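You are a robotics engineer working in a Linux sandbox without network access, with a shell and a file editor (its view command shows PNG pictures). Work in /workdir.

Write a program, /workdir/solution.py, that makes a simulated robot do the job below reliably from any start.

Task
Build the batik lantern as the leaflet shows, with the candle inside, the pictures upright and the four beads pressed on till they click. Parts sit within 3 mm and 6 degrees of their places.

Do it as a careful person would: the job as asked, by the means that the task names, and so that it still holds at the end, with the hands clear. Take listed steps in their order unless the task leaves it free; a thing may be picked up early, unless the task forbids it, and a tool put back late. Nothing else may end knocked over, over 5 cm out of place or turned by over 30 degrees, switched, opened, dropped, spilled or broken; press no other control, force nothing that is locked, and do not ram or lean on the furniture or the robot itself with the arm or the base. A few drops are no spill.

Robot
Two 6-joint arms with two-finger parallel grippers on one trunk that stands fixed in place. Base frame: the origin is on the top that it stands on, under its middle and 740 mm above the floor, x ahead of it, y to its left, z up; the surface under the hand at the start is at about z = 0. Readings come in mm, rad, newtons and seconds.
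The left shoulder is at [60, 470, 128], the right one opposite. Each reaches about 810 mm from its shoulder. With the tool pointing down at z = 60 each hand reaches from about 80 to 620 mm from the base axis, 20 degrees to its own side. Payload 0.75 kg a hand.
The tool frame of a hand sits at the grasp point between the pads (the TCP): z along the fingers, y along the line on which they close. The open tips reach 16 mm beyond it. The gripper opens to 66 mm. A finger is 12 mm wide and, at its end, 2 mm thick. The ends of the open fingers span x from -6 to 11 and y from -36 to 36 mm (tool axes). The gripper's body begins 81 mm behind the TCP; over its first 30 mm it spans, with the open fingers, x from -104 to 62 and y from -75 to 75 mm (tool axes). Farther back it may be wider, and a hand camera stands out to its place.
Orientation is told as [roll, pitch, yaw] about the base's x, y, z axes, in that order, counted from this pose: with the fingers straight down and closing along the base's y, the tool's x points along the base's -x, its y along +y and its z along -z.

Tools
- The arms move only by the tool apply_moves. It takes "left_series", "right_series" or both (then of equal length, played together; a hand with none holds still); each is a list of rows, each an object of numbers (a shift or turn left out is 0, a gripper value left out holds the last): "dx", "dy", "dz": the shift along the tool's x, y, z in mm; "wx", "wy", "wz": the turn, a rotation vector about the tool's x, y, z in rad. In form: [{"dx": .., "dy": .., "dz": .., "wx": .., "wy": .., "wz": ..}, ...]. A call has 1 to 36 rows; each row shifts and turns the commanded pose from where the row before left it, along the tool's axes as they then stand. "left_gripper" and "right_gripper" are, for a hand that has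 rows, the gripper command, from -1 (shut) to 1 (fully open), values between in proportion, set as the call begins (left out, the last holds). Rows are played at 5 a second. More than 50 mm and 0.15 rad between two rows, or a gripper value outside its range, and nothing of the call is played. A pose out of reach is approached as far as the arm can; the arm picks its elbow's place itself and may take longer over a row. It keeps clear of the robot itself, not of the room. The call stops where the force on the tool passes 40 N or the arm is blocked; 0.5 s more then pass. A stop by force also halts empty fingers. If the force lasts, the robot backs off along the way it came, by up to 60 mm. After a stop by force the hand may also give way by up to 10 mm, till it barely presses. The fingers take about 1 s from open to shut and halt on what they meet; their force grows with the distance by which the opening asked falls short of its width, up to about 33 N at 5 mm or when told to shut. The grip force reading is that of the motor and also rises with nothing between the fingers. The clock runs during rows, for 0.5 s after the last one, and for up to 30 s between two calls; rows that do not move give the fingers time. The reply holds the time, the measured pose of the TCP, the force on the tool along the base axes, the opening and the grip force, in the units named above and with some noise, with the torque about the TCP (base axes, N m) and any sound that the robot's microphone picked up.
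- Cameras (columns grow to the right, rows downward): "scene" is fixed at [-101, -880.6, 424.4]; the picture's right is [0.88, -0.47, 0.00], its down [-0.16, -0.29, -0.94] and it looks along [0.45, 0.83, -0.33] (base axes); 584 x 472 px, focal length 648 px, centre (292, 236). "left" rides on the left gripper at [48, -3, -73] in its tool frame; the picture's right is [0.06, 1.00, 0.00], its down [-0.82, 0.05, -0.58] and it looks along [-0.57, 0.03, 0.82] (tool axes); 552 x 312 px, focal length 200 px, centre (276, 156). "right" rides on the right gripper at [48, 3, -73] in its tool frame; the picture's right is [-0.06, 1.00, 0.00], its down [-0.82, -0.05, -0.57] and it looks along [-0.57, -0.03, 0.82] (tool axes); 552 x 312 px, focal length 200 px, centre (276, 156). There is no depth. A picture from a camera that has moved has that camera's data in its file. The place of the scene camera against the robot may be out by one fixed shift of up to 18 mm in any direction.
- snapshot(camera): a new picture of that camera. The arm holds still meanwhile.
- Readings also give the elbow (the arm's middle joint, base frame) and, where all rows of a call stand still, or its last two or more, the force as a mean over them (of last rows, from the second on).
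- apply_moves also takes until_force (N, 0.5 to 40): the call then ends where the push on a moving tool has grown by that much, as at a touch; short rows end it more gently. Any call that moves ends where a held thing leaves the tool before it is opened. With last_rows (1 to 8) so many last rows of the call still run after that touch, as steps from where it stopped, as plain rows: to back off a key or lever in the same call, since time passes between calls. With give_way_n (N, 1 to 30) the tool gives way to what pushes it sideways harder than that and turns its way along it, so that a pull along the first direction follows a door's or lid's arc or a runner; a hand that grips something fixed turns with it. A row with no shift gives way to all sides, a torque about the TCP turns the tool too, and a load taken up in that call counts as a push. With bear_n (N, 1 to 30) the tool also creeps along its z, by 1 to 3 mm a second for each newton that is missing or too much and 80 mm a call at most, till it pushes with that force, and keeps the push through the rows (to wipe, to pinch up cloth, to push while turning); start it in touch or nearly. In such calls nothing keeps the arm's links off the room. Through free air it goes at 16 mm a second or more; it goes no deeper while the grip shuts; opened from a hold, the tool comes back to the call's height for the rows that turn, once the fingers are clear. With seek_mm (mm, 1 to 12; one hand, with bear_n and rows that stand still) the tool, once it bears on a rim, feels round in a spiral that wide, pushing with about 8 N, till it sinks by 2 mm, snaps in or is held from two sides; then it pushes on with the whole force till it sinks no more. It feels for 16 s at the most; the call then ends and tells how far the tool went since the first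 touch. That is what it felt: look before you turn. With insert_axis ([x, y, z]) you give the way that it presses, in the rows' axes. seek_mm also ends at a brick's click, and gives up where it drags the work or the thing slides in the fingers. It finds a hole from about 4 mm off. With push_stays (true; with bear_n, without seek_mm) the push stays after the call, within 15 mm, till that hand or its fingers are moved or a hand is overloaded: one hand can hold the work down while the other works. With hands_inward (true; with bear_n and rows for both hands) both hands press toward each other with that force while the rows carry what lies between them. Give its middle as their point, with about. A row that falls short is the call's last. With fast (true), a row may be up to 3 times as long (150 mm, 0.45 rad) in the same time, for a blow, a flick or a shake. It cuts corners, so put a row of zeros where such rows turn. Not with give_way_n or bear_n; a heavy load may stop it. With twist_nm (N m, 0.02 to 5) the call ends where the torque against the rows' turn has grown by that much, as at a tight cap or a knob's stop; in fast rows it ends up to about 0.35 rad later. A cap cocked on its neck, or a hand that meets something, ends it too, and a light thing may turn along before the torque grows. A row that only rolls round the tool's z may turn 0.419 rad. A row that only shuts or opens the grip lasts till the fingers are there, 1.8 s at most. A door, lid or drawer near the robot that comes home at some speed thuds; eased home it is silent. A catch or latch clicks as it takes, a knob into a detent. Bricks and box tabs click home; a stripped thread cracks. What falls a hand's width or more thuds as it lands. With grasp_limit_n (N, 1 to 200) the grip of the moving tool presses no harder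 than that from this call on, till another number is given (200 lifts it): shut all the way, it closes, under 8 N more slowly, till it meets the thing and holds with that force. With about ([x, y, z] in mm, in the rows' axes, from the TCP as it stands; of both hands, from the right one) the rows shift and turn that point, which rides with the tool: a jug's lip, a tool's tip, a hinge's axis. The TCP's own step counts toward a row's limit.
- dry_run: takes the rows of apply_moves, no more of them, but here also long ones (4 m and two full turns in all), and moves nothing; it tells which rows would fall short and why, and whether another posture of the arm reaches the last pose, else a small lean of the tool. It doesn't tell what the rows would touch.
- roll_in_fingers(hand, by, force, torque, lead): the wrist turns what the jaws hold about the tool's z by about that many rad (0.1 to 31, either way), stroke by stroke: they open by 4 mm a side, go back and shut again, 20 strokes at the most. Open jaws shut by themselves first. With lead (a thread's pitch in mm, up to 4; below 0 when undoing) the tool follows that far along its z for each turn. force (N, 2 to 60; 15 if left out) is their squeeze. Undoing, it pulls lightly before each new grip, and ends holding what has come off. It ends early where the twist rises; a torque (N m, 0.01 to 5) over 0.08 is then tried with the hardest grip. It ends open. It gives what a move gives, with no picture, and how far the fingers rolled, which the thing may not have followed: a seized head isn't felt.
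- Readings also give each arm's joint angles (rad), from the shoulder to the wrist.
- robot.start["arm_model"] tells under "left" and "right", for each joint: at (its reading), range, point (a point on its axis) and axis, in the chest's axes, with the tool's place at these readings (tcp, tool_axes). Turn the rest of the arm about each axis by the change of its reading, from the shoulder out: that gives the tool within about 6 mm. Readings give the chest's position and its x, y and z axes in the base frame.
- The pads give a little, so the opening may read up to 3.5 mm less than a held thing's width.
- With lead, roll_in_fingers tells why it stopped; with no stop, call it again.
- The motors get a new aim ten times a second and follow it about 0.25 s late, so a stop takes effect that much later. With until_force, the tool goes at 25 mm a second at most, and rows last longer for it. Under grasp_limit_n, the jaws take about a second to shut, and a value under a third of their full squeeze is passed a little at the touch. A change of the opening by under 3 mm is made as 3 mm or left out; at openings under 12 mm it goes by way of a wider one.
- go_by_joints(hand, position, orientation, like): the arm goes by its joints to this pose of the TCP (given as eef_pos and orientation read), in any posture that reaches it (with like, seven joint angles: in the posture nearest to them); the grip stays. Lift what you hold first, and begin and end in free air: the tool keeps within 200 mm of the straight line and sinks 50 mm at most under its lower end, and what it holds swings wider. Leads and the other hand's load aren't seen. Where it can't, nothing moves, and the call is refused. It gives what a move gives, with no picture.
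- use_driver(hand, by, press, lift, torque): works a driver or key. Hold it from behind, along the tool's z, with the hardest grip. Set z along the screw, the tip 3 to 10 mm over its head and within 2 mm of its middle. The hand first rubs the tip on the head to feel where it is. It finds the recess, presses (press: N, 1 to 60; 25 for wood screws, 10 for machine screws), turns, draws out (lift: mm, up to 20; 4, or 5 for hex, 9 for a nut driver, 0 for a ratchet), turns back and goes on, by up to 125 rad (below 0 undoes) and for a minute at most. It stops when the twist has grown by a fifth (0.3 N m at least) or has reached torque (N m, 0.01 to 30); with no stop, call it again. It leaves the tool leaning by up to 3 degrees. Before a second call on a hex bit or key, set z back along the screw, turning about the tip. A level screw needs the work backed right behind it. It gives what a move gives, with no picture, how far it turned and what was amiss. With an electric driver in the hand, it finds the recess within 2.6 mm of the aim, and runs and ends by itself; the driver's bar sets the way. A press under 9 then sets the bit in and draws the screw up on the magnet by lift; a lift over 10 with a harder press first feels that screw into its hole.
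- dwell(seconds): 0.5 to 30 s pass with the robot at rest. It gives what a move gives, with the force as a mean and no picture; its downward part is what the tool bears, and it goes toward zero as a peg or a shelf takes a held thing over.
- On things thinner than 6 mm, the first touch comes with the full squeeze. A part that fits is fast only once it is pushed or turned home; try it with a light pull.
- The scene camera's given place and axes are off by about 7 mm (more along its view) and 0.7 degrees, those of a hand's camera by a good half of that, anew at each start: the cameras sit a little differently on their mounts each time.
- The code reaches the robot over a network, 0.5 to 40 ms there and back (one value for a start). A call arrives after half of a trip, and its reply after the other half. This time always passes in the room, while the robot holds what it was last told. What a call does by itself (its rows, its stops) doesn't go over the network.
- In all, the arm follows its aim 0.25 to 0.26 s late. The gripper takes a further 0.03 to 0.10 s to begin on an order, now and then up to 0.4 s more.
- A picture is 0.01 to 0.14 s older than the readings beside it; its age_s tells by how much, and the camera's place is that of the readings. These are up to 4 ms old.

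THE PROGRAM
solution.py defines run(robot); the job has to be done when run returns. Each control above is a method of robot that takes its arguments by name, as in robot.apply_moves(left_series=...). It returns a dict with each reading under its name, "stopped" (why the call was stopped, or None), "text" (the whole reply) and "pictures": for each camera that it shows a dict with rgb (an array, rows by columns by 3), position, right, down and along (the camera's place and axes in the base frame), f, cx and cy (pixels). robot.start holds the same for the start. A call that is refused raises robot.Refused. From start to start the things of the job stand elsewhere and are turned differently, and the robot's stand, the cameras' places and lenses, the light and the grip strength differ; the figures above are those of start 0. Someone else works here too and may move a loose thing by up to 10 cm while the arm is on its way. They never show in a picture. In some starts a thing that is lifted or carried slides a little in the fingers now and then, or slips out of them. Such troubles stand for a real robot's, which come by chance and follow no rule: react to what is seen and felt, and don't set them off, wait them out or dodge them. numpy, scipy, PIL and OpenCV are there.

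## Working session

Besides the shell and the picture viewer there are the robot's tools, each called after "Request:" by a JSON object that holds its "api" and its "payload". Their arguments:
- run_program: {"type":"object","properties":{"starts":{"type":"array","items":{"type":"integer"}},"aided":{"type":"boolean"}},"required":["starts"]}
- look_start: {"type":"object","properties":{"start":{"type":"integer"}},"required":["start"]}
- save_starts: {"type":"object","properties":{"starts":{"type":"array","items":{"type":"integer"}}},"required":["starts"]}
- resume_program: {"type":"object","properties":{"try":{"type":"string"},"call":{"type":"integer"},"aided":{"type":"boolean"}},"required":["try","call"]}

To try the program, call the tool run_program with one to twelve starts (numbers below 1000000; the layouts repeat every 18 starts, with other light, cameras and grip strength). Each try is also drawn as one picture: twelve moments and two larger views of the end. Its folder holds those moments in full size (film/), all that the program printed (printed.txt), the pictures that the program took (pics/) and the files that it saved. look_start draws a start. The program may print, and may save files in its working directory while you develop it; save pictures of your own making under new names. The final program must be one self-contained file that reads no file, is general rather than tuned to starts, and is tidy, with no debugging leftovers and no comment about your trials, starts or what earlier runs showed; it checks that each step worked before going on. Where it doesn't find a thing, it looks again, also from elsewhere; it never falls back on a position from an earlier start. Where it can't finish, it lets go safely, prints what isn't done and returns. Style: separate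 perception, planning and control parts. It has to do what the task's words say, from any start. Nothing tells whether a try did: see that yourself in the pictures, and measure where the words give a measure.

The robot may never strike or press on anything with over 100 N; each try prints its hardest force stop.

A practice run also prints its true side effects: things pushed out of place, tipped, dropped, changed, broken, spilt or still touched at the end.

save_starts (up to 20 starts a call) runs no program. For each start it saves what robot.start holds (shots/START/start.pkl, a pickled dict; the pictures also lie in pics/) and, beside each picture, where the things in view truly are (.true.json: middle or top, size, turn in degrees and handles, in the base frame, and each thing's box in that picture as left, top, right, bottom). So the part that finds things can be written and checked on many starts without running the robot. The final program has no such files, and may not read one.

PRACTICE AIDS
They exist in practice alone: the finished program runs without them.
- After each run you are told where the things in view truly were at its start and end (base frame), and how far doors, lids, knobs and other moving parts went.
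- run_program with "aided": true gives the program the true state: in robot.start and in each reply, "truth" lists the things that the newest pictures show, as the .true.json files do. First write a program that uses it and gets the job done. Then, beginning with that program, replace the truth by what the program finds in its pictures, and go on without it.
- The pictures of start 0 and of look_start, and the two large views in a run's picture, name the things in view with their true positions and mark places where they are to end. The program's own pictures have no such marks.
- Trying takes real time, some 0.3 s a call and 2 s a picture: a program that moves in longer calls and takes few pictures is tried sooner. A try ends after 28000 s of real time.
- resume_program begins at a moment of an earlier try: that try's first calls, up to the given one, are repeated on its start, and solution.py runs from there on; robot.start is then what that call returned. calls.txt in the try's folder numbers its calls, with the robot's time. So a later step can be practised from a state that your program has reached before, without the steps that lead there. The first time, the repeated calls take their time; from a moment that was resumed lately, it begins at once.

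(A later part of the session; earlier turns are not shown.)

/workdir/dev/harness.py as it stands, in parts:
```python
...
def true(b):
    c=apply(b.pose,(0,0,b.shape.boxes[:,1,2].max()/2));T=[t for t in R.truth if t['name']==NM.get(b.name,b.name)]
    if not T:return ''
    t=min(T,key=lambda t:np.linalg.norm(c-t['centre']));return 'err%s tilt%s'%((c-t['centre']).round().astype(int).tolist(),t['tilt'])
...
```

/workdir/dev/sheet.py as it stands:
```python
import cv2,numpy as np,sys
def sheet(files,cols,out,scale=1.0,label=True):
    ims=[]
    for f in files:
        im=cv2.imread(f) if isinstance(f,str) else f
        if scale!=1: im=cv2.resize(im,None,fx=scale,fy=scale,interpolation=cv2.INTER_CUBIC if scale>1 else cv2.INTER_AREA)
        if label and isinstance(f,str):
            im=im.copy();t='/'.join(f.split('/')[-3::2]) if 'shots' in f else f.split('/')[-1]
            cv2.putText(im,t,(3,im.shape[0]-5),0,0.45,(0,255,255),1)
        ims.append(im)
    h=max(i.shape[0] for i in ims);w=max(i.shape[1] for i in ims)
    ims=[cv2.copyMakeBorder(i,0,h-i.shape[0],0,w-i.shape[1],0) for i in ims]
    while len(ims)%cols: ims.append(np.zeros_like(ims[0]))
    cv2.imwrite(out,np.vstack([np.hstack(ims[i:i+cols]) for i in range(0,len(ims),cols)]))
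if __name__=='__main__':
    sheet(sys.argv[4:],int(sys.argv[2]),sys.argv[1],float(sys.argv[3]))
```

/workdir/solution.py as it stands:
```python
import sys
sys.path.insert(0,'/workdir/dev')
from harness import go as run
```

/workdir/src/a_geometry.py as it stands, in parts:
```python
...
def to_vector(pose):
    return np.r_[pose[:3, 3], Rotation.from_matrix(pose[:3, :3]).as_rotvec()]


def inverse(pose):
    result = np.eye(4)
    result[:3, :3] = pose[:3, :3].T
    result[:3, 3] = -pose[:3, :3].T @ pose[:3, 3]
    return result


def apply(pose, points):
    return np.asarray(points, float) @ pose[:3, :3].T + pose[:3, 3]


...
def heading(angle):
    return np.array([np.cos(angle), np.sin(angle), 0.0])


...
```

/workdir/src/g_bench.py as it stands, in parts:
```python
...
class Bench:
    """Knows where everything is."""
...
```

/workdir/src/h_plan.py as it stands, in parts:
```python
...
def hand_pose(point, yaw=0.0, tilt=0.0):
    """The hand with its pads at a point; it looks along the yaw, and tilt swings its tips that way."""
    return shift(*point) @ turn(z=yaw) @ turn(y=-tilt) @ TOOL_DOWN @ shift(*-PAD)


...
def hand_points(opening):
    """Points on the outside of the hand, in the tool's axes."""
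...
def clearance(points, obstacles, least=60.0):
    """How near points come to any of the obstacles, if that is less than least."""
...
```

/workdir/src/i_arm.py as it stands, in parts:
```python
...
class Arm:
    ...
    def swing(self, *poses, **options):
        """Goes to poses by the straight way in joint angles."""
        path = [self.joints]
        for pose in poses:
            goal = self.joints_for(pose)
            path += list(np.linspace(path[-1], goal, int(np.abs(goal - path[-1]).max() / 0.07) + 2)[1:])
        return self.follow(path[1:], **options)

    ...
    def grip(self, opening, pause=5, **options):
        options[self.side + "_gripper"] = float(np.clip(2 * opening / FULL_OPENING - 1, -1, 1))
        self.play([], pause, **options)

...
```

```bash
cd /workdir; cut -c1-260 runs/031_start17/trace.txt | sed -n 1,200p | grep -v LOWER | tail -32; echo; cut -c1-300 runs/031_start14/trace.txt; python - <<'E'
import pickle,numpy as np
for run,rng in (('031_start17',range(88,104)),('031_start14',range(42,50))):
    it=pickle.load(open(f'runs/{run}/log.pkl','rb'))
    for n in rng:
        name,k,r=it[n]
        if name=='snapshot':print(n,'snap');continue
        print(n,len(k.get('left_series',[])),k.get('left_gripper'),r['left_eef_pos'],r['left_joint angles'],r['left_opening'],r['left_contact_force'],r['stopped'],'|',r['text'].split('\n')[0][:400] )
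E
```

```text
73     look base q 0.99 0.99 n 400 moved [-0.7, 0.3, -1.0, 0.1, 0.1, 0.1] err[-2, -1, 0] tilt0
76     look base q 0.99 0.99 n 417 moved [0.4, 0.3, 0.1, -0.1, 0.1, -0.0] err[-2, -1, 0] tilt0
81   taken [3.3, 0.0, 11.6, 0.0, -0.0, 0.0] 41.9
83     seat [3.2, 0.3, 11.5, 0.1, -0.0, -0.0] q 0.96 n 389 err[0, 0, -1] tilt0
90     look base q 0.99 0.99 n 373 moved [0.1, -0.2, -0.2, 0.1, -0.0, -0.1] err[0, 0, 0] tilt0
90 TAKE candle left cost 1.5 tilt 0 [212.0, 426.0] -> [175.0, -35.0]
93     look candle q 0.91 0.91 n 93 moved [-0.1, 1.2, 1.4, -0.1, 0.0, -0.0] err[-5, 1, 0] tilt0
96     look candle q 0.83 0.83 n 107 moved [-0.3, -0.2, 0.4, 0.1, -1.0, 0.1] err[-5, 3, -1] tilt0
97 OUT OF REACH
98 OUT OF REACH
99 TROUBLE load.Lost: the fingers did not close on the candle
145 SURVEY missing [] ['leaflet'] [('base', [175.0, -37.0], 'err[0, -2, 0] tilt0'), ('roof', [225.0, -201.0], 'err[3, -1, 0] tilt0'), ('post rack', [354.0, 396.0], 'err[-6, 2, 0] tilt0'), ('pane rack', [375.0, -169.0], ''), ('candle', [213.0, 426.0], 'err[-6, 
145 TAKE candle left cost 1.5 tilt 0 [213.0, 426.0] -> [175.0, -37.0]
148     look candle q 0.91 0.91 n 94 moved [-0.6, 0.5, 1.7, 0.0, -0.2, 0.0] err[-5, 0, 0] tilt0
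151     look candle q 0.80 0.80 n 108 moved [-0.2, -0.0, -0.6, 0.2, -0.2, -0.0] err[-5, 1, 0] tilt0
152 OUT OF REACH
153 OUT OF REACH
154 TROUBLE load.Lost: the fingers did not close on the candle
200 SURVEY missing [] ['leaflet'] [('base', [175.0, -37.0], 'err[0, -2, 0] tilt0'), ('roof', [225.0, -201.0], 'err[3, -1, 0] tilt0'), ('post rack', [355.0, 396.0], 'err[-5, 2, 0] tilt0'), ('pane rack', [375.0, -169.0], ''), ('candle', [214.0, 425.0], 'err[-6, 
200 TAKE candle left cost 1.5 tilt 0 [214.0, 425.0] -> [175.0, -37.0]
203     look candle q 0.90 0.90 n 95 moved [-0.7, 0.5, 1.6, 0.0, -0.3, -0.0] err[-6, 1, 0] tilt0
206     look candle q 0.81 0.81 n 107 moved [0.0, -0.1, -0.7, 0.2, 0.0, 0.0] err[-6, 1, 0] tilt0
207 OUT OF REACH
208 OUT OF REACH
209 TROUBLE load.Lost: the fingers did not close on the candle
255 SURVEY missing [] ['leaflet'] [('base', [175.0, -37.0], 'err[0, -2, 0] tilt0'), ('roof', [225.0, -201.0], 'err[3, -1, 0] tilt0'), ('post rack', [354.0, 396.0], 'err[-6, 2, 0] tilt0'), ('pane rack', [375.0, -169.0], ''), ('candle', [214.0, 425.0], 'err[-6, 
255 TAKE candle left cost 1.4 tilt 0 [214.0, 425.0] -> [175.0, -37.0]
258     look candle q 0.85 0.85 n 94 moved [-0.6, 0.2, 1.2, -0.0, -0.2, -0.0] err[-6, 1, 0] tilt0
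260     look candle q 0.79 0.79 n 110 moved [-0.1, -0.0, -0.0, 0.1, -0.1, 0.0] err[-6, 1, 0] tilt0
261 OUT OF REACH
262 OUT OF REACH
267 END ['1 x candle not in place', '4 x post not in place', '2 x flower pane not in place', '2 x fish pane not in place', '1 x roof not in place', '4 x bead not in place'] cpu 96 wall 462

48 SURVEY missing [] ['leaflet'] [('base', [468.0, -76.0], 'err[8, 2, 0] tilt0'), ('roof', [248.0, -297.0], 'err[8, 0, 0] tilt0'), ('post rack', [313.0, 151.0], 'err[6, 1, 0] tilt0'), ('pane rack', [433.0, -341.0], 'err[8, 1, 0] tilt0'), ('candle', [495.0, 55.0], 'err[7, 2, 0] tilt0'), ('bead', [89.
48 STATION [185.0, -22.0, 0.0, 0.0, 0.0, 30.0]
48 TAKE bead left cost 0.7 tilt 12 [85.0, 351.0] -> [150.0, 350.0]
50 OUT OF REACH
50 TROUBLE load.Trouble: the left arm did not get there: None
53 STATION [185.0, -22.0, 0.0, 0.0, 0.0, 30.0]
53 TAKE bead left cost 0.8 tilt 24 [85.0, 351.0] -> [150.0, 350.0]
55 OUT OF REACH
55 TROUBLE load.Trouble: the left arm did not get there: None
58 STATION [185.0, -22.0, 0.0, 0.0, 0.0, 30.0]
58 TAKE bead left cost 1.3 tilt 12 [85.0, 351.0] -> [150.0, 350.0]
60 OUT OF REACH
60 TROUBLE load.Trouble: the left arm did not get there: None
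63 STATION [185.0, -22.0, 0.0, 0.0, 0.0, 30.0]
63 TAKE bead left cost 1.4 tilt 24 [85.0, 351.0] -> [150.0, 350.0]
65 OUT OF REACH
69 END ['1 x candle not in place', '4 x post not in place', '2 x flower pane not in place', '2 x fish pane not in place', '1 x roof not in place', '4 x bead not in place'] cpu 105 wall 236
88 5 0.696969696969697 [209.7, -35.6, 23.8] [1.281, 0.691, 0.0, 1.213, 0.003, 1.204, -0.016] 56.1 [-1.5, 3.1, -0.9] None | clock: 192.7
89 5 None [209.6, -37.6, 57.1] [1.283, 0.656, 0.0, 1.159, 0.005, 1.288, -0.016] 56.1 [-0.2, 0.8, -4.0] None | clock: 194.2
90 snap
91 1 0.6363636363636365 [210.2, -37.7, 58.3] [1.283, 0.654, 0.0, 1.157, 0.002, 1.288, -0.016] 53.0 [1.8, -2.0, -2.8] None | clock: 196.0
92 24 None [219.2, 415.4, 96.8] [0.297, -0.611, 0.0, 2.566, 0.031, 1.122, -1.278] 53.0 [3.5, -1.8, 1.3] None | clock: 201.5
93 snap
94 5 None [217.3, 419.4, 68.9] [0.298, -0.541, 0.0, 2.625, 0.01, 1.021, -1.271] 53.0 [0.3, 0.1, 3.0] None | clock: 203.1
95 3 None [219.1, 416.5, 71.5] [0.318, -0.543, 0.0, 2.616, 0.005, 1.023, -1.255] 53.0 [0.3, 0.0, -3.0] None | clock: 204.2
96 snap
97 5 None [219.4, 417.1, 54.8] [0.305, -0.494, 0.0, 2.651, 0.016, 0.946, -1.267] 53.0 [-0.6, -0.5, 3.5] None | clock: 205.2
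98 4 None [219.3, 417.1, 54.5] [0.305, -0.492, 0.0, 2.651, 0.016, 0.944, -1.267] 53.0 [-0.7, -1.6, 2.9] None | clock: 206.0
99 7 -1.0 [219.0, 417.1, 54.3] [0.305, -0.492, 0.0, 2.653, 0.016, 0.944, -1.267] 6.8 [0.0, 0.0, 5.7] None | clock: 208.5
100 3 None [219.0, 417.1, 54.2] [0.305, -0.492, 0.0, 2.653, 0.016, 0.944, -1.267] 6.8 [2.1, 0.5, 12.7] None | clock: 209.6
101 5 0.6363636363636365 [217.0, 417.5, 52.0] [0.305, -0.492, 0.0, 2.662, 0.017, 0.939, -1.267] 53.9 [2.1, -0.8, 1.5] None | clock: 211.7
102 8 None [213.1, 417.1, 118.0] [0.318, -0.642, 0.0, 2.505, 0.014, 1.246, -1.25] 53.9 [0.8, 0.9, -3.8] None | clock: 213.8
103 11 None [272.0, 429.6, 285.3] [0.18, -0.471, 0.0, 1.833, 0.01, 1.752, -1.379] 53.9 [-3.6, 0.0, -4.1] None | clock: 216.6
42 snap
43 0 None [267.5, 439.6, 289.5] [0.134, -0.471, 0.0, 1.817, 0.012, 1.792, -1.436] 66.0 [1.5, -0.1, 0.3] None | clock: 77.3
44 snap
45 0 None [267.4, 439.6, 289.6] [0.134, -0.471, 0.0, 1.817, 0.012, 1.794, -1.436] 66.0 [0.8, -0.5, 0.6] None | clock: 80.4
46 snap
47 0 None [267.1, 439.6, 289.9] [0.134, -0.473, 0.0, 1.817, 0.012, 1.794, -1.436] 66.0 [1.3, 0.0, 0.5] None | clock: 88.3
48 0 None [267.0, 439.6, 289.9] [0.134, -0.473, 0.0, 1.817, 0.012, 1.794, -1.436] 66.0 [1.1, -0.1, 0.1] None | clock: 89.9
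49 1 0.09090909090909083 [266.2, 439.4, 290.3] [0.134, -0.476, 0.0, 1.819, 0.012, 1.794, -1.436] 36.0 [0.4, -0.2, 0.6] None | clock: 121.0
```

```bash
cd /workdir; python - <<'E'
import pickle,numpy as np
for run,rng in (('031_start17',[97,98]),('031_start14',[50,55,60,65])):
    it=pickle.load(open(f'runs/{run}/log.pkl','rb'))
    for n in rng:
        name,k,r=it[n]
        print(n,r['text'],'\n')
print(it[0][2]['arm_model']['left'])
E
```

```text
97 clock: 205.2
left_eef_pos: [219.4, 417.1, 54.8]
left_orientation: [0.033, -0.025, -1.564]
left_contact_force: [-0.6, -0.5, 3.5]
left_ft_torque: [0.09, 0.16, -0.01]
left_opening: 53.0
left_grasp_force: 0.0
left_joint angles: [0.305, -0.494, 0.0, 2.651, 0.016, 0.946, -1.267]
left_elbow: [-25.1, 497.2, 419.9]
left hand out of reach, approached as far as the arm can: row 2 (row 2: the arm would meet the robot's body; short by 5.0 mm and 0.0 rad)
right_eef_pos: [257.2, -429.5, 296.5]
right_orientation: [0.031, -0.124, 1.492]
right_contact_force: [0.2, 0.4, -0.5]
right_ft_torque: [0.02, 0.01, -0.01]
right_opening: 37.8
right_grasp_force: 0.1
right_joint angles: [0.077, -0.489, 0.0, 1.812, 0.131, 1.829, -1.384]
right_elbow: [-27.9, -477.1, 420.7]
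left joints allow a turn about the tool's z of: [0.349, 0.0]
chest position: [-0.1, -0.0, 128.0]
chest axes: [[1.0, 0.0, 0.0], [0.0, 1.0, 0.0], [0.0, 0.0, 1.0]] 

98 clock: 206.0
left_eef_pos: [219.3, 417.1, 54.5]
left_orientation: [0.031, -0.025, -1.564]
left_contact_force: [-0.7, -1.6, 2.9]
left_ft_torque: [0.09, 0.19, 0.02]
left_opening: 53.0
left_grasp_force: 0.0
left_joint angles: [0.305, -0.492, 0.0, 2.651, 0.016, 0.944, -1.267]
left_elbow: [-25.1, 497.0, 420.9]
left hand out of reach, approached as far as the arm can: row 1 (row 1: the arm would meet the robot's body; short by 14.0 mm and 0.017 rad)
right_eef_pos: [257.2, -429.5, 296.5]
right_orientation: [0.031, -0.124, 1.492]
right_contact_force: [0.6, 0.2, 0.5]
right_ft_torque: [0.02, -0.05, -0.06]
right_opening: 37.8
right_grasp_force: 0.0
right_joint angles: [0.077, -0.49, 0.0, 1.812, 0.131, 1.829, -1.384]
right_elbow: [-27.9, -477.1, 420.7]
left joints allow a turn about the tool's z of: [0.349, 0.0]
chest position: [-0.1, -0.0, 128.0]
chest axes: [[1.0, 0.0, 0.0], [0.0, 1.0, 0.0], [0.0, 0.0, 1.0]] 

50 clock: 125.5
left_eef_pos: [89.8, 346.3, 66.6]
left_orientation: [0.024, 0.229, -1.609]
left_contact_force: [0.0, 0.0, 4.1]
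left_ft_torque: [0.18, 0.06, 0.0]
left_opening: 36.0
left_grasp_force: 0.1
left_joint angles: [1.435, -0.468, 0.0, 2.608, -0.068, 1.225, -0.148]
left_elbow: [48.9, 551.1, 423.2]
left hand out of reach, approached as far as the arm can: row 19 (row 19: the arm would meet the robot's body; short by 6.0 mm and 0.0 rad)
right_eef_pos: [267.5, -437.8, 292.4]
right_orientation: [0.0, -0.014, 1.571]
right_contact_force: [1.8, 0.8, 0.0]
right_ft_torque: [-0.02, -0.02, -0.03]
right_opening: 66.0
right_grasp_force: 0.2
right_joint angles: [0.143, -0.468, 0.0, 1.805, 0.012, 1.803, -1.426]
right_elbow: [-21.1, -482.1, 423.0]
left joints allow a turn about the tool's z of: [0.0, -0.524]
chest position: [0.1, -0.0, 127.8]
chest axes: [[1.0, 0.0, 0.0], [0.0, 1.0, 0.0], [0.0, 0.0, 1.0]] 

55 clock: 149.5
left_eef_pos: [86.0, 345.8, 75.0]
left_orientation: [-0.001, 0.399, -1.613]
left_contact_force: [-0.5, 0.4, 2.9]
left_ft_torque: [0.2, 0.01, 0.01]
left_opening: 36.0
left_grasp_force: 0.1
left_joint angles: [1.457, -0.335, 0.0, 2.517, -0.061, 1.358, -0.131]
left_elbow: [55.0, 511.9, 431.0]
left hand out of reach, approached as far as the arm can: row 5 (row 5: the arm would meet the robot's body; short by 15.0 mm and 0.035 rad)
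right_eef_pos: [267.0, -437.7, 293.2]
right_orientation: [-0.004, -0.014, 1.573]
right_contact_force: [1.9, 0.9, 0.2]
right_ft_torque: [-0.02, 0.02, -0.03]
right_opening: 66.0
right_grasp_force: 0.0
right_joint angles: [0.143, -0.471, 0.0, 1.805, 0.012, 1.803, -1.426]
right_elbow: [-22.2, -481.9, 422.1]
left joints allow a turn about the tool's z of: [0.0, -0.698]
chest position: [0.1, -0.0, 127.8]
chest axes: [[1.0, 0.0, 0.0], [0.0, 1.0, 0.0], [0.0, 0.0, 1.0]] 

60 clock: 172.6
left_eef_pos: [85.6, 349.4, 102.4]
left_orientation: [-0.007, 0.336, -1.606]
left_contact_force: [0.1, -2.4, 2.7]
left_ft_torque: [0.17, -0.01, -0.01]
left_opening: 36.0
left_grasp_force: 0.2
left_joint angles: [1.44, -0.464, 0.0, 2.491, -0.049, 1.45, -0.152]
left_elbow: [49.1, 549.9, 423.1]
left hand out of reach, approached as far as the arm can: row 4 (row 4: the arm would meet the robot's body; short by 9.0 mm and 0.017 rad)
right_eef_pos: [266.7, -437.8, 293.5]
right_orientation: [-0.004, -0.014, 1.573]
right_contact_force: [0.2, 0.8, -0.3]
right_ft_torque: [-0.03, 0.02, 0.02]
right_opening: 66.0
right_grasp_force: 0.1
right_joint angles: [0.143, -0.473, 0.0, 1.805, 0.012, 1.803, -1.428]
right_elbow: [-23.1, -482.2, 422.1]
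left joints allow a turn about the tool's z of: [2.793, -3.142]
chest position: [0.1, -0.0, 127.8]
chest axes: [[1.0, 0.0, 0.0], [0.0, 1.0, 0.0], [0.0, 0.0, 1.0]] 

65 clock: 196.5
left_eef_pos: [85.2, 345.8, 77.8]
left_orientation: [-0.011, 0.421, -1.597]
left_contact_force: [0.6, -0.3, 4.0]
left_ft_torque: [0.18, 0.09, 0.04]
left_opening: 36.0
left_grasp_force: 0.1
left_joint angles: [1.449, -0.325, 0.0, 2.501, -0.051, 1.384, -0.127]
left_elbow: [54.9, 508.9, 431.0]
left hand out of reach, approached as far as the arm can: row 6 (row 6: the arm would meet the robot's body; short by 18.0 mm and 0.017 rad)
right_eef_pos: [266.6, -437.8, 293.7]
right_orientation: [-0.005, -0.014, 1.573]
right_contact_force: [1.1, -1.2, -0.1]
right_ft_torque: [0.0, -0.03, -0.04]
right_opening: 66.0
right_grasp_force: 0.0
right_joint angles: [0.143, -0.473, 0.0, 1.805, 0.014, 1.803, -1.428]
right_elbow: [-23.1, -482.2, 422.1]
left joints allow a turn about the tool's z of: [0.0, -0.698]
chest position: [0.1, -0.0, 127.8]
chest axes: [[1.0, 0.0, 0.0], [0.0, 1.0, 0.0], [0.0, 0.0, 1.0]] 

{'at': [0.91211, 0.32952, 0.0, 1.17146, -0.00035, 1.65387, 0.90949], 'range': [[-3.05433, 3.05433], [-1.81514, 1.22173], [0.0, 0.0], [0.03491, 3.10669], [-3.05433, 3.05433], [-1.8326, 2.19911], [-3.05433, 3.05433]], 'point': [[60.0, 470.0, -48.0], [60.0, 470.0, 0.0], [60.0, 470.0, 0.0], [153.9, 348.7, 264.6], [276.0, 190.9, 278.6], [337.1, 112.0, 285.5], [336.3, 113.1, 180.8]], 'axis': [[0.0, 0.0, -1.0], [0.7908, 0.612, 0.0], [0.0, 0.0, 0.0], [0.7908, 0.612, 0.0], [-0.6105, 0.7889, -0.0697], [0.7908, 0.612, 0.0004], [0.0078, -0.0108, 0.9999]], 'slides': [False, False, False, False, False, False, False], 'tcp': [335.6, 114.1, 85.8], 'tool_axes': [[-1.0, 0.0018, 0.007], [0.0019, 0.9999, 0.0108], [-0.007, 0.0108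, -0.9999]]}
```

```bash
cd /workdir; cat dev/load.py; cat > dev/map1.py <<'E'
import sys,pickle,re
sys.path.insert(0,'/workdir/dev')
from load import *
def rows_for(first,poses):
    rows=[]
    for p in poses:
        rows.append(dict(zip(ROW_KEYS,to_vector(inverse(first)@p).tolist())));first=p
    return rows
def run(robot):
    a=Arm(robot,'left');sh=a.linkage.shoulder;out=[]
    for az in (-60,):
      o=heading(az*DEG)
      a.swing(hand_pose(sh*(1,1,0)+300*o+(0,0,250),az*DEG))
      for z in (12,40,75,130):
        for rel in (0,30,60,90,120,150,165,-45,-90,-135):
          for tilt in (-36,-24,-12,0,12,24,36,48):
            rs=np.arange(250,80,-5)
            P=[hand_pose(sh*(1,1,0)+r*o+(0,0,z),(az+rel)*DEG,tilt*DEG) for r in rs]
            mid=hand_pose(sh*(1,1,0)+280*o+(0,0,150),(az+rel/2)*DEG,0)
            r=robot.dry_run(left_series=rows_for(a.command,[mid]+P))
            out.append((az,z,rel,tilt,rs,P,r['text']))
            if len(out)<3:print(r['text'][:900],list(r))
    pickle.dump(out,open('map.pkl','wb'))
E
cp dev/map1.py solution.py
```

```text
"""loads src/*.py into one namespace"""
import glob,sys,os,pickle
_g=globals()
for _f in sorted(glob.glob('/workdir/src/*.py')):
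    exec(compile(open(_f).read(),_f,'exec'),_g)
np.set_printoptions(precision=2,suppress=True,linewidth=200)
def cam_pose(p): return from_axes([p['right'],p['down'],p['along']],p['position'])
def read_pose(r,h):
    T=shift(*r[h+'_eef_pos']);T[:3,:3]=Rotation.from_euler('xyz',r[h+'_orientation']).as_matrix();return T@TOOL_DOWN
def draw(view,matches,scale=3,crop=None,rgb=None):
    im=(np.clip(view.image*np.array(TABLE_GREEN),0,255)).astype(np.uint8)[...,::-1]
    im=cv2.resize(im,None,fx=scale,fy=scale,interpolation=cv2.INTER_CUBIC)
    for m in matches:
        if m.view is not view or not len(m.points):continue
        px=view.project(apply(m.body.pose,m.points));e=m.errors()
        for p,ee,t in zip(px,e,m.trust):
            c=(0,255,0) if t>0.4 and abs(ee)<0.9 else (0,0,255) if t>0.4 else (255,0,255)
            cv2.circle(im,tuple(np.round(((p+0.5)*scale-0.5)*16).astype(int)),14,c,-1,cv2.LINE_AA,4)
    if crop: im=im[crop[1]*scale:crop[3]*scale,crop[0]*scale:crop[2]*scale]
    return im
```

Request:
{"api": "run_program", "payload": {"starts": [0], "aided": true}}

```text
start 0: the program ran to its end; ended at 15 s after 321 calls; force stops 0; side effects: none; picture: runs/032_start0/film.png
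truly, at the start (base frame, mm): lantern base middle [411.0, 47.0, 9.0], turned -91.0 degrees; battery candle middle [200.0, 1.0, 25.0], turned -45.0 degrees; grooved post middle [337.0, 321.0, 72.0], turned -89.0 degrees; grooved post middle [338.0, 266.0, 72.0], turned 1.0 degrees; grooved post middle [339.0, 211.0, 72.0], turned -89.0 degrees; grooved post middle [340.0, 156.0, 72.0], turned -179.0 degrees; flower pane middle [340.0, -341.0, 58.0], turned -99.0 degrees; flower pane middle [376.0, -448.0, 58.0], turned -99.0 degrees; fish pane middle [323.0, -440.0, 58.0], turned -99.0 degrees; fish pane middle [393.0, -350.0, 58.0], turned -99.0 degrees; lantern roof middle [308.0, -164.0, 22.0], turned -61.0 degrees; corner bead middle [128.0, 146.0, 9.0], turned 14.0 degrees; corner bead middle [406.0, 209.0, 9.0], turned 6.0 degrees; corner bead middle [231.0, 170.0, 9.0], turned 73.0 degrees; corner bead middle [63.0, 328.0, 9.0], turned 114.0 degrees; post rack middle [338.0, 238.0, 8.0], turned -89.0 degrees
truly, at the end (base frame, mm): lantern base middle [411.0, 47.0, 9.0], turned -91.0 degrees; battery candle middle [200.0, 1.0, 25.0], turned -45.0 degrees; grooved post middle [337.0, 321.0, 72.0], turned -89.0 degrees; grooved post middle [338.0, 266.0, 72.0], turned 1.0 degrees; grooved post middle [339.0, 211.0, 72.0], turned -89.0 degrees; grooved post middle [340.0, 156.0, 72.0], turned -179.0 degrees; flower pane middle [340.0, -341.0, 58.0], turned -99.0 degrees; flower pane middle [376.0, -448.0, 58.0], turned -99.0 degrees; fish pane middle [323.0, -440.0, 58.0], turned -99.0 degrees; fish pane middle [393.0, -350.0, 58.0], turned -99.0 degrees; lantern roof middle [308.0, -164.0, 22.0], turned -61.0 degrees; corner bead middle [128.0, 146.0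, 9.0], turned 14.0 degrees; corner bead middle [406.0, 209.0, 9.0], turned 6.0 degrees; corner bead middle [231.0, 170.0, 9.0], turned 73.0 degrees; corner bead middle [63.0, 328.0, 9.0], turned 114.0 degrees; post rack middle [338.0, 238.0, 8.0], turned -89.0 degrees
left hand would fall short: row 32, 33, 34, 35 (row 32: the arm would meet the robot's body; short by 4.0 mm and 0.0 rad; no clear posture reaches the last pose from here) ['stopped', 'text', 'left hand would fall short', 'truth', 'pictures']
left hand would fall short: row 31, 32, 33, 34, 35 (row 31: the arm would meet the robot's body; short by 6.0 mm and 0.0 rad; no clear posture reaches the last pose from here) ['stopped', 'text', 'left hand would fall short', 'truth', 'pictures']
```

```bash
cd /workdir; python - <<'E'
import pickle,re,numpy as np,collections
out=pickle.load(open('runs/032_start0/map.pkl','rb'))
T=collections.defaultdict(dict);why=collections.Counter()
for az,z,rel,tilt,rs,P,t in out:
    m=re.search(r'\(row (\d+): ([^;]*); short by ([\d.]+) mm',t)
    if not m:T[z,rel][tilt]='  ok ';continue
    n=int(m[1]);why[m[2]]+=1
    T[z,rel][tilt]='%4d%s'%(rs[max(n-2,0)],' ' if 'body' in m[2] else '*')
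print(why)
for k in T:print('z %3d rel %4d'%k,' '.join(T[k].values()))
E
```

```text
Counter({"the arm would meet the robot's body": 264, 'joint 6 at its end (1 is at the shoulder)': 2})
z  12 rel    0  100   105   115   125   150   195   205   215 
z  12 rel   30  120   125   140   150   165   175   195   220 
z  12 rel   60  145   155   160   170   170   175   190   200 
z  12 rel   90  170   170   165   165   165   165   160   165 
z  12 rel  120  205   195   175   170   155   145   135   130 
z  12 rel  150  245   235   165   145   130   120   110   105 
z  12 rel  165  250   250   185   145   120   105   100   120*
z  12 rel  -45  120   125   140   150   165   175   200   220 
z  12 rel  -90  165   165   165   165   165   165   170   170 
z  12 rel -135  210   195   180   170   160   145   135   130 
z  40 rel    0  110   110   110   115   125   150   200   215 
z  40 rel   30  130   130   130   140   150   170   185   195 
z  40 rel   60  145   150   155   160   165   170   175   185 
z  40 rel   90  160   160   160   160   160   155   155   150 
z  40 rel  120  190   180   170   160   150   140   135   135 
z  40 rel  150  245   170   150   140   130   120   110   115 
z  40 rel  165  250   205   160   135   115   105   105   105*
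z  40 rel  -45  125   125   135   140   150   170   185   195 
z  40 rel  -90  155   155   160   160   160   165   160   160 
z  40 rel -135  190   180   170   160   150   145   135   135 
z  75 rel    0  110   110   110   110   115   115   145   170 
z  75 rel   30  130   130   130   130   130   135   145   175 
z  75 rel   60  140   140   140   140   145   145   145   155 
z  75 rel   90  150   145   145   145   145   140   140   140 
z  75 rel  120  150   145   140   140   135   135   135   135 
z  75 rel  150  165   135   125   120   115   115   115   115 
z  75 rel  165  215   170   140   110   105   105   105   105 
z  75 rel  -45  125   125   125   125   130   130   140   155 
z  75 rel  -90  140   140   145   145   145   145   150   150 
z  75 rel -135  160   145   145   140   140   135   135   135 
z 130 rel    0   ok    ok    ok    ok    ok    ok   100   140 
z 130 rel   30   ok    ok    ok    ok    ok   100   125   155 
z 130 rel   60   ok    ok    ok    ok    ok   100   105   120 
z 130 rel   90   ok    ok    ok    ok    ok    90    95   100 
z 130 rel  120  105    90    ok    ok    ok    ok    ok    ok 
z 130 rel  150  130   105    ok    ok    ok    ok    ok    ok 
z 130 rel  165  130   100    ok    ok    ok    ok    ok    ok 
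z 130 rel  -45   ok    ok    ok    ok    ok    95   120   140 
z 130 rel  -90  100    95    ok    ok    ok    ok    ok    85 
z 130 rel -135  120   100    85    ok    ok    ok    ok    ok 
```

```bash
cd /workdir; cat > dev/map2.py <<'E'
import sys,pickle,re
sys.path.insert(0,'/workdir/dev')
from load import *
def rows_for(first,poses):
    rows=[]
    for p in poses:
        rows.append(dict(zip(ROW_KEYS,to_vector(inverse(first)@p).tolist())));first=p
    return rows
def run(robot):
    a=Arm(robot,'left');sh=a.linkage.shoulder*(1,1,0);out=[]
    a.swing(hand_pose(sh+300*heading(-1)+(0,0,250),-1))
    def probe(tag,c,az,z,yaw,tilt,rs):
        o=heading(az*DEG)
        P=[hand_pose(c+r*o+(0,0,z),yaw*DEG,tilt*DEG) for r in rs]
        mid=hand_pose(c+(rs[0]+30)*o+(0,0,150),(yaw/2-30)*DEG,0)
        r=robot.dry_run(left_series=rows_for(a.command,[mid]+P))
        m=re.search(r'\(row (\d+): ([^;]*); short by ([\d.]+) mm',r['text'])
        res=None if not m else (int(m[1])-2,m[2],float(m[3]))
        out.append((tag,a.opening,az,z,yaw,tilt,rs,P,res))
    for op in (66,36):
      a.grip(op,6)
      for az in (-105,-90,-75,-60,-45,-30,-15,0,20):
        for z in (12,40,75,100):
          for rel,tilt in ((0,-12),(90,0),(160,24)):
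            probe('foot',sh,az,z,az+rel,tilt,np.arange(200,70,-4))
    for az in (0,30,60,90):
      for z in (12,75,150):
        for yaw,tilt in ((-90,0),(0,0),(-90,24),(-150,0),(-45,12)):
            probe('pole',np.zeros(3),az,z,yaw,tilt,np.arange(200,30,-5))
    pickle.dump(out,open('map.pkl','wb'))
E
cp dev/map2.py solution.py
```

```text
(no output)
```

Request:
{"api": "run_program", "payload": {"starts": [0], "aided": true}}

```text
start 0: the program ran to its end; ended at 17 s after 279 calls; force stops 0; side effects: none; picture: runs/033_start0/film.png
truly, at the start (base frame, mm): lantern base middle [411.0, 47.0, 9.0], turned -91.0 degrees; battery candle middle [200.0, 1.0, 25.0], turned -45.0 degrees; grooved post middle [337.0, 321.0, 72.0], turned -89.0 degrees; grooved post middle [338.0, 266.0, 72.0], turned 1.0 degrees; grooved post middle [339.0, 211.0, 72.0], turned -89.0 degrees; grooved post middle [340.0, 156.0, 72.0], turned -179.0 degrees; flower pane middle [340.0, -341.0, 58.0], turned -99.0 degrees; flower pane middle [376.0, -448.0, 58.0], turned -99.0 degrees; fish pane middle [323.0, -440.0, 58.0], turned -99.0 degrees; fish pane middle [393.0, -350.0, 58.0], turned -99.0 degrees; lantern roof middle [308.0, -164.0, 22.0], turned -61.0 degrees; corner bead middle [128.0, 146.0, 9.0], turned 14.0 degrees; corner bead middle [406.0, 209.0, 9.0], turned 6.0 degrees; corner bead middle [231.0, 170.0, 9.0], turned 73.0 degrees; corner bead middle [63.0, 328.0, 9.0], turned 114.0 degrees; post rack middle [338.0, 238.0, 8.0], turned -89.0 degrees
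truly, at the end (base frame, mm): lantern base middle [411.0, 47.0, 9.0], turned -91.0 degrees; battery candle middle [200.0, 1.0, 25.0], turned -45.0 degrees; grooved post middle [337.0, 321.0, 72.0], turned -89.0 degrees; grooved post middle [338.0, 266.0, 72.0], turned 1.0 degrees; grooved post middle [339.0, 211.0, 72.0], turned -89.0 degrees; grooved post middle [340.0, 156.0, 72.0], turned -179.0 degrees; flower pane middle [340.0, -341.0, 58.0], turned -99.0 degrees; flower pane middle [376.0, -448.0, 58.0], turned -99.0 degrees; fish pane middle [323.0, -440.0, 58.0], turned -99.0 degrees; fish pane middle [393.0, -350.0, 58.0], turned -99.0 degrees; lantern roof middle [308.0, -164.0, 22.0], turned -61.0 degrees; corner bead middle [128.0, 146.0, 9.0], turned 14.0 degrees; corner bead middle [406.0, 209.0, 9.0], turned 6.0 degrees; corner bead middle [231.0, 170.0, 9.0], turned 73.0 degrees; corner bead middle [63.0, 328.0, 9.0], turned 114.0 degrees; post rack middle [338.0, 238.0, 8.0], turned -89.0 degrees
```

```bash
cd /workdir; python - <<'E'
import pickle,re,numpy as np,collections
out=pickle.load(open('runs/033_start0/map.pkl','rb'))
T=collections.defaultdict(list)
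for tag,op,az,z,yaw,tilt,rs,P,res in out:
    s='  ok  ' if not res else '%5.0f%s'%(rs[max(res[0],0)]+min(res[2],5),' ' if 'body' in res[1] else '*')
    T[tag,round(op/10),z,yaw-az if tag=='foot' else yaw,tilt].append(s)
for k in sorted(T):print('%-28s'%(k,),' '.join(T[k]))
print(collections.Counter(o[-1][1] for o in out if o[-1]))
E
```

```text
('foot', 4, 12, 0, -12)        121    120    115    121    123    121    121    117    125 
('foot', 4, 12, 90, 0)         159    153    149    155    160    160    157    153    161 
('foot', 4, 12, 160, 24)       125    125    120    112    120    125    125    121    120 
('foot', 4, 40, 0, -12)        120    116    109    117    119    119    117    113    121 
('foot', 4, 40, 90, 0)         155    151    144    149    153    153    152    149    157 
('foot', 4, 40, 160, 24)       127    125    120    113    121    127    127    121    123 
('foot', 4, 75, 0, -12)        120    117    111    117    121    120    117    115    121 
('foot', 4, 75, 90, 0)         141    133    125    133    137    139    136    133    141 
('foot', 4, 75, 160, 24)       128    125    116    116    124    128    127    120    124 
('foot', 4, 100, 0, -12)       ok     ok     ok     ok     ok     ok     ok     ok     ok  
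('foot', 4, 100, 90, 0)         88     85     85     84     85     85     85     85     85 
('foot', 4, 100, 160, 24)       77     75     75     75    ok      75    ok     ok      77 
('foot', 7, 12, 0, -12)        117    117    113    117    117    116    117    117    120 
('foot', 7, 12, 90, 0)         173    169    164    169    173    176    172    169    176 
('foot', 7, 12, 160, 24)       125    125    121    113    117    125    128    124    117 
('foot', 7, 40, 0, -12)        116    115    109    115    116    113    116    113    117 
('foot', 7, 40, 90, 0)         169    165    159    165    169    169    167    165    172 
('foot', 7, 40, 160, 24)       129    128    123    115    121    128    129    125    121 
('foot', 7, 75, 0, -12)        116    116    111    116    116    116    117    115    117 
('foot', 7, 75, 90, 0)         155    149    141    149    153    153    149    148    156 
('foot', 7, 75, 160, 24)       129    129    123    113    121    128    129    125    121 
('foot', 7, 100, 0, -12)        80    ok     ok     ok     ok     ok     ok     ok     ok  
('foot', 7, 100, 90, 0)        101    101    101    101    101    100    100    101    101 
('foot', 7, 100, 160, 24)       89     80     77     77     77     77     77     77     79 
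('pole', 4, 12, -150, 0)        80    120    105     94 
('pole', 4, 12, -90, 0)         89     90     84    138 
('pole', 4, 12, -90, 24)        94     80     70     74 
('pole', 4, 12, -45, 12)        85    105     85     85 
('pole', 4, 12, 0, 0)           70     70     85     95 
('pole', 4, 75, -150, 0)        50    104    108     70 
('pole', 4, 75, -90, 0)         70     70     55    125 
('pole', 4, 75, -90, 24)        60     55     50     54 
('pole', 4, 75, -45, 12)        63     79     80     68 
('pole', 4, 75, 0, 0)           50     50     59     90 
('pole', 4, 150, -150, 0)      ok      79     95     84 
('pole', 4, 150, -90, 0)        45     50     49     49 
('pole', 4, 150, -90, 24)       38    ok     ok     ok  
('pole', 4, 150, -45, 12)       39     55     60     74 
('pole', 4, 150, 0, 0)         ok     ok     ok      55 
Counter({"the arm would meet the robot's body": 249})
```

```bash
cd /workdir/dev; export OMP_NUM_THREADS=1; cat > t29.py <<'E'
from load import *
import re,json
D=[]
sh=np.array([60,470,0.])
for az,z,rel,tilt,rs,P,t in pickle.load(open('../runs/032_start0/map.pkl','rb')):
    m=re.search(r'\(row (\d+): ([^;]*); short by ([\d.]+) mm',t)
    if m and 'body' in m[2] and int(m[1])>2:
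        r=rs[int(m[1])-2]+min(float(m[3]),5);D.append((az,z,rel,tilt,66,r))
pole=[]
for tag,op,az,z,yaw,tilt,rs,P,res in pickle.load(open('../runs/033_start0/map.pkl','rb')):
    if res and res[0]>0:
        r=rs[res[0]]+min(res[2],5)
        (D if tag=='foot' else pole).append((az,z,yaw-az,tilt,round(op),r))
pts=[]
for az,z,rel,tilt,op,r in D:
    p=apply(hand_pose(r*heading(az*DEG)+(0,0,z),(az+rel)*DEG,tilt*DEG),hand_points(op));pts.append(np.c_[np.hypot(p[:,0],p[:,1]),p[:,2]])
sel=[k for k,d in enumerate(D) if d[1]<=75 and d[5]<200]
res=[]
for R in (110,113,116,119):
  for z0 in (0,10,15,20,25,30):
    for z1 in (70,75,80,85,90):
      e=np.array([np.maximum(pts[k][:,0]-R,np.maximum(z0-pts[k][:,1],pts[k][:,1]-z1)).min() for k in sel]);res.append((np.sqrt((e**2).mean()),R,z0,z1,e.mean(),e.min(),e.max()))
for r in sorted(res)[:6]:print(np.round(r,1))
_,R,z0,z1=sorted(res)[0][:4]
e=np.array([np.maximum(p[:,0]-R,np.maximum(z0-p[:,1],p[:,1]-z1)).min() for p in pts])
for k in np.argsort(-e)[:25]:print(D[k],e[k].round(1))
print([(D[k][2:4],e[k].round(0)) for k in range(len(D)) if D[k][1]==12 and D[k][4]==66 and D[k][0]==-60 and D[k][2] in(0,165)])
class L:shoulder=np.array([60,470,128.])
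b=Bench([L()])
print('pole',[(round(clearance(apply(hand_pose(r*heading(az*DEG)+(0,0,z),(az+rel)*DEG,tilt*DEG),hand_points(op)),b.fixtures))) for az,z,rel,tilt,op,r in pole])
for s in range(18):
    import glob
    T={}
    for f in glob.glob(f'../shots/{s}/pics/*.true.json'):
        for t in json.load(open(f)):
            if t['name'] in('corner bead','battery candle','lantern roof','lantern base'):T[t['name'],tuple(t['centre'])]=min(np.hypot(t['centre'][0]-60,abs(t['centre'][1])-470),999)
    print(s,[(k[0][-6:],round(v)) for k,v in T.items() if v<215])
E
python t29.py
```

```text
[  5.1 110.   30.   80.   -0.1 -21.9  26.8]
[  5.2 113.   30.   75.   -1.2 -21.9  25. ]
[  5.2 110.   30.   75.    0.9 -21.9  26.8]
[  5.2 110.   25.   80.   -0.2 -26.9  26.8]
[  5.2 110.   25.   75.    0.9 -23.1  26.8]
[  5.3 113.   25.   75.   -1.3 -23.1  25. ]
(-60, 130, -135, -12, 66, np.int64(90)) 45.0
(-60, 130, 150, -24, 66, np.int64(110)) 44.3
(-60, 130, -135, -24, 66, np.float64(105.0)) 44.3
(-60, 130, 165, -24, 66, np.float64(104.0)) 44.3
(-60, 130, 120, -24, 66, np.float64(95.0)) 44.3
(-60, 130, -90, -24, 66, np.float64(99.0)) 44.3
(-60, 130, -45, 24, 66, np.int64(100)) 44.3
(-60, 130, 90, 24, 66, np.int64(95)) 44.3
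(-60, 130, 30, 24, 66, np.int64(105)) 44.3
(-60, 130, 60, 24, 66, np.float64(104.0)) 44.3
(-60, 130, 120, -36, 66, np.float64(110.0)) 43.8
(-60, 130, 165, -36, 66, np.float64(135.0)) 43.8
(-60, 130, -90, -36, 66, np.float64(104.0)) 43.8
(-60, 130, 150, -36, 66, np.int64(135)) 43.8
(-60, 130, -135, -36, 66, np.int64(125)) 43.8
(-60, 130, 60, 36, 66, np.float64(110.0)) 43.8
(-60, 130, -45, 36, 66, np.float64(123.0)) 43.8
(-60, 130, 0, 36, 66, np.float64(103.0)) 43.8
(-60, 130, 90, 36, 66, np.int64(100)) 43.8
(-60, 130, 30, 36, 66, np.int64(130)) 43.8
(-60, 130, -90, 48, 66, np.int64(90)) 43.6
(-60, 130, -45, 48, 66, np.int64(145)) 43.6
(-60, 130, 60, 48, 66, np.float64(125.0)) 43.6
(-60, 130, 0, 48, 66, np.float64(145.0)) 43.6
(-60, 130, 90, 48, 66, np.int64(105)) 43.6
[((0, -36), np.float64(2.0)), ((0, -24), np.float64(4.0)), ((0, -12), np.float64(1.0)), ((0, 0), np.float64(0.0)), ((0, 12), np.float64(-3.0)), ((0, 24), np.float64(-1.0)), ((0, 36), np.float64(-4.0)), ((0, 48), np.float64(-20.0)), ((165, -12), np.float64(1.0)), ((165, 0), np.float64(4.0)), ((165, 12), np.float64(-5.0)), ((165, 24), np.float64(-7.0)), ((165, 36), np.float64(-6.0)), ((0, -12), np.float64(-1.0))]
pole [-12, -15, -6, -31, -29, -4, -8, -11, -31, -31, 12, 4, -28, -21, -22, -18, -18, -8, -8, -14, -14, -8, -11, 10, -5, -11, -26, -31, -32, -29, -19, -27, -21, -26, -15, -10, -6, 1, -7, -2, -12, -19, -29, -32, -15, -17, -27, -32, -28, -28, -13, -29, -5]Traceback (most recent call last):
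  File "/workdir/dev/t29.py", line 36, in <module>
    if t['name'] in('corner bead','battery candle','lantern roof','lantern base'):T[t['name'],tuple(t['centre'])]=min(np.hypot(t['centre'][0]-60,abs(t['centre'][1])-470),999)
       ~^^^^^^^^
TypeError: string indices must be integers, not 'str'
```

```bash
cd /workdir/dev; cat off.py | head -50; cat t27.py
```

```text
"""offline access to traced runs"""
from load import *
import io
from sheet import sheet
def V(T,d=1):
    v=to_vector(T);return np.r_[v[:3],v[3:]/DEG].round(d).tolist()
class Run:
    def __init__(s,name):
        s.name=name;s.L=pickle.load(open(f'/workdir/runs/{name}/log.pkl','rb'));s.S=pickle.load(open(f'/workdir/runs/{name}/states.pkl','rb'))
    def rgb(s,n):
        p=next(iter(s.L[n][2]['pictures'].values()));return cv2.imdecode(p['rgb'],1)
    def at(s,n):
        """worker, arm and view as they were just after picture n"""
        n=max(k for k in s.S if k<=n)
        class Un(pickle.Unpickler):
            def persistent_load(u,k):return SHAPES.get(k)
        arms,B,seats=Un(io.BytesIO(s.S[n])).load();side=s.L[n][1]['camera'];a=arms[side=='right']
        B.calibration=Calibration([k.linkage for k in arms])
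        W=Worker.__new__(Worker);W.arms,W.bench,W.seats=arms,B,seats;W.planner=Planner(arms,B)
        v=HandView({**s.L[n][2]['pictures'][side],'rgb':s.rgb(n)},a.linkage,a.joints,a.hand,a.mount,a.opening);v.n=n;v.truth=s.L[n][2].get('truth',[]);a.look=lambda:v
        return W,a,v
def overlay(W,v,bodies,scale=2,crop=None,around=None,half=60):
    ms=[Match(v,b,[*W.bench.things,*v.fingers],2) for b in bodies]
    if around is not None:
        c=v.project(np.array(around,float)).round().astype(int);c=np.clip(c,half,v.size-half);crop=(c[0]-half,c[1]-half,c[0]+half,c[1]+half)
    im=draw(v,ms,scale,crop).copy();cv2.putText(im,str(v.n),(3,14),0,.5,(0,255,255),1);return im
if __name__=='__main__':
    r=Run(sys.argv[1]);ims=[]
    for n in map(int,sys.argv[2:]):
        W,a,v=r.at(n);ims.append(overlay(W,v,W.bench.things,1.4 if False else 2))
    sheet(ims,2,'/workdir/v/a.png',0.7)
"""the real Job with kinematic stand-ins for the hands; args: seed starts"""
from sim import *
import load
class Fake:
    def __init__(s,arms,B,rng):
        s.arms,s.bench,s.planner,s.rng=arms,B,Planner(arms,B),rng;s.o=[];s.moved=set()
        for a in arms:s.at(a,mirrored(a,*REST))
    def at(s,a,p):a.joints=a.linkage.readings_for(p);a.correct(np.eye(4))
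    def travel(s,arm,goal,pause=0):
        points=hand_points(round(arm.opening))
        if arm.held:points=np.vstack([points,apply(inverse(arm.hold),box_points(arm.held.shape))])
        try:route(arm.linkage,arm.pose,goal,points,s.planner.obstacles(arm.held))
        except Trouble:
            s.o.append('NOWAY %s %s'%(V(arm.pose)[:3],V(goal)[:3]));raise
        s.at(arm,goal)
    park,come=Worker.park,Worker.come
    def survey(s,f):pass
    def take(s,m):
        a,p,H=m.arm,m.part,HANDLING[m.part.name];p.pose=m.pose;a.opening=H.opening
        s.come(a,shift(z=H.above+APPROACH)@p.pose@m.hold)
        if s.rng and p.parent is None and p not in s.moved and p.name!='base':
            s.moved.add(p);old=p.local
            for _ in range(50):
                p.local=shift(*s.rng.uniform(40,100)*heading(s.rng.uniform(0,7)))@old
                if clearance(apply(p.pose,box_points(p.shape)),s.planner.obstacles(p))>15 and p.place[0]>20:s.o.append('MOVED %s'%V(p.pose)[:2]);raise Lost('moved')
            p.local=old
        s.at(a,p.pose@m.hold);a.held=p;p.attach(a.seat);a.opening=H.width;s.at(a,shift(z=32)@a.pose)
        s.o.append('%s%s %.1f t%.0f'%(p.name[:2],a.side[0].upper(),m.cost,tilt_of(m.hold@TOOL_DOWN)/DEG))
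    def put(s,a,parent,local,rise):
        p=a.held;H=HANDLING[p.name];place=local if parent is None else parent.pose@local;hold=a.hold
        if p.name=='roof' and parent:s.come(a,s.planner.lookout(a,shift(z=rise+APPROACH)@place@hold))
        else:s.come(a,shift(z=rise+APPROACH)@place@hold)
        p.parent,p.local,a.held,a.opening=parent,local,None,H.opening;s.at(a,shift(z=H.above+20)@place@hold)
    def set_down(s,a,place):s.put(a,None,place,0);s.o[-1]+='>%s'%V(place)[:2]
    def put_in(s,a,mark,local,rim,pins=0):s.put(a,mark,local,rim+pins)
    def press(s,b):
        a,hold=s.planner.press(b,18);s.come(a,shift(z=16)@b.pose@hold);return True
Arm.relax=Arm.grip=lambda *a,**k:0
def slide(a,p,**k):a.joints=a.linkage.readings_for(p);a.correct(np.eye(4))
Arm.slide=slide
load.print=lambda *a:W.o.append(str(a[0])) if 'moved' not in a[0] else 0
seed=int(sys.argv[1])
for s in map(int,sys.argv[2:]):
    arms,B=world(s);t=time.time();W=Fake(arms,B,seed and np.random.default_rng(seed*100+s));load.Worker=lambda r:W
    J=Job(None)
    try:J.build()
    except Trouble as e:W.o.append('STOP '+str(e))
    bad=[o for o in W.o if o[:2] in('NO','ST','Tr') or o[2] in 'LR' and float(o.split()[1])>1.6]
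    print(s,'%ds'%(time.time()-t),V(B.one('base').pose)[[0,1,5]],len(W.o),' | '.join(W.o if any(o[:2]=='ST' for o in W.o) else bad),flush=True)
```

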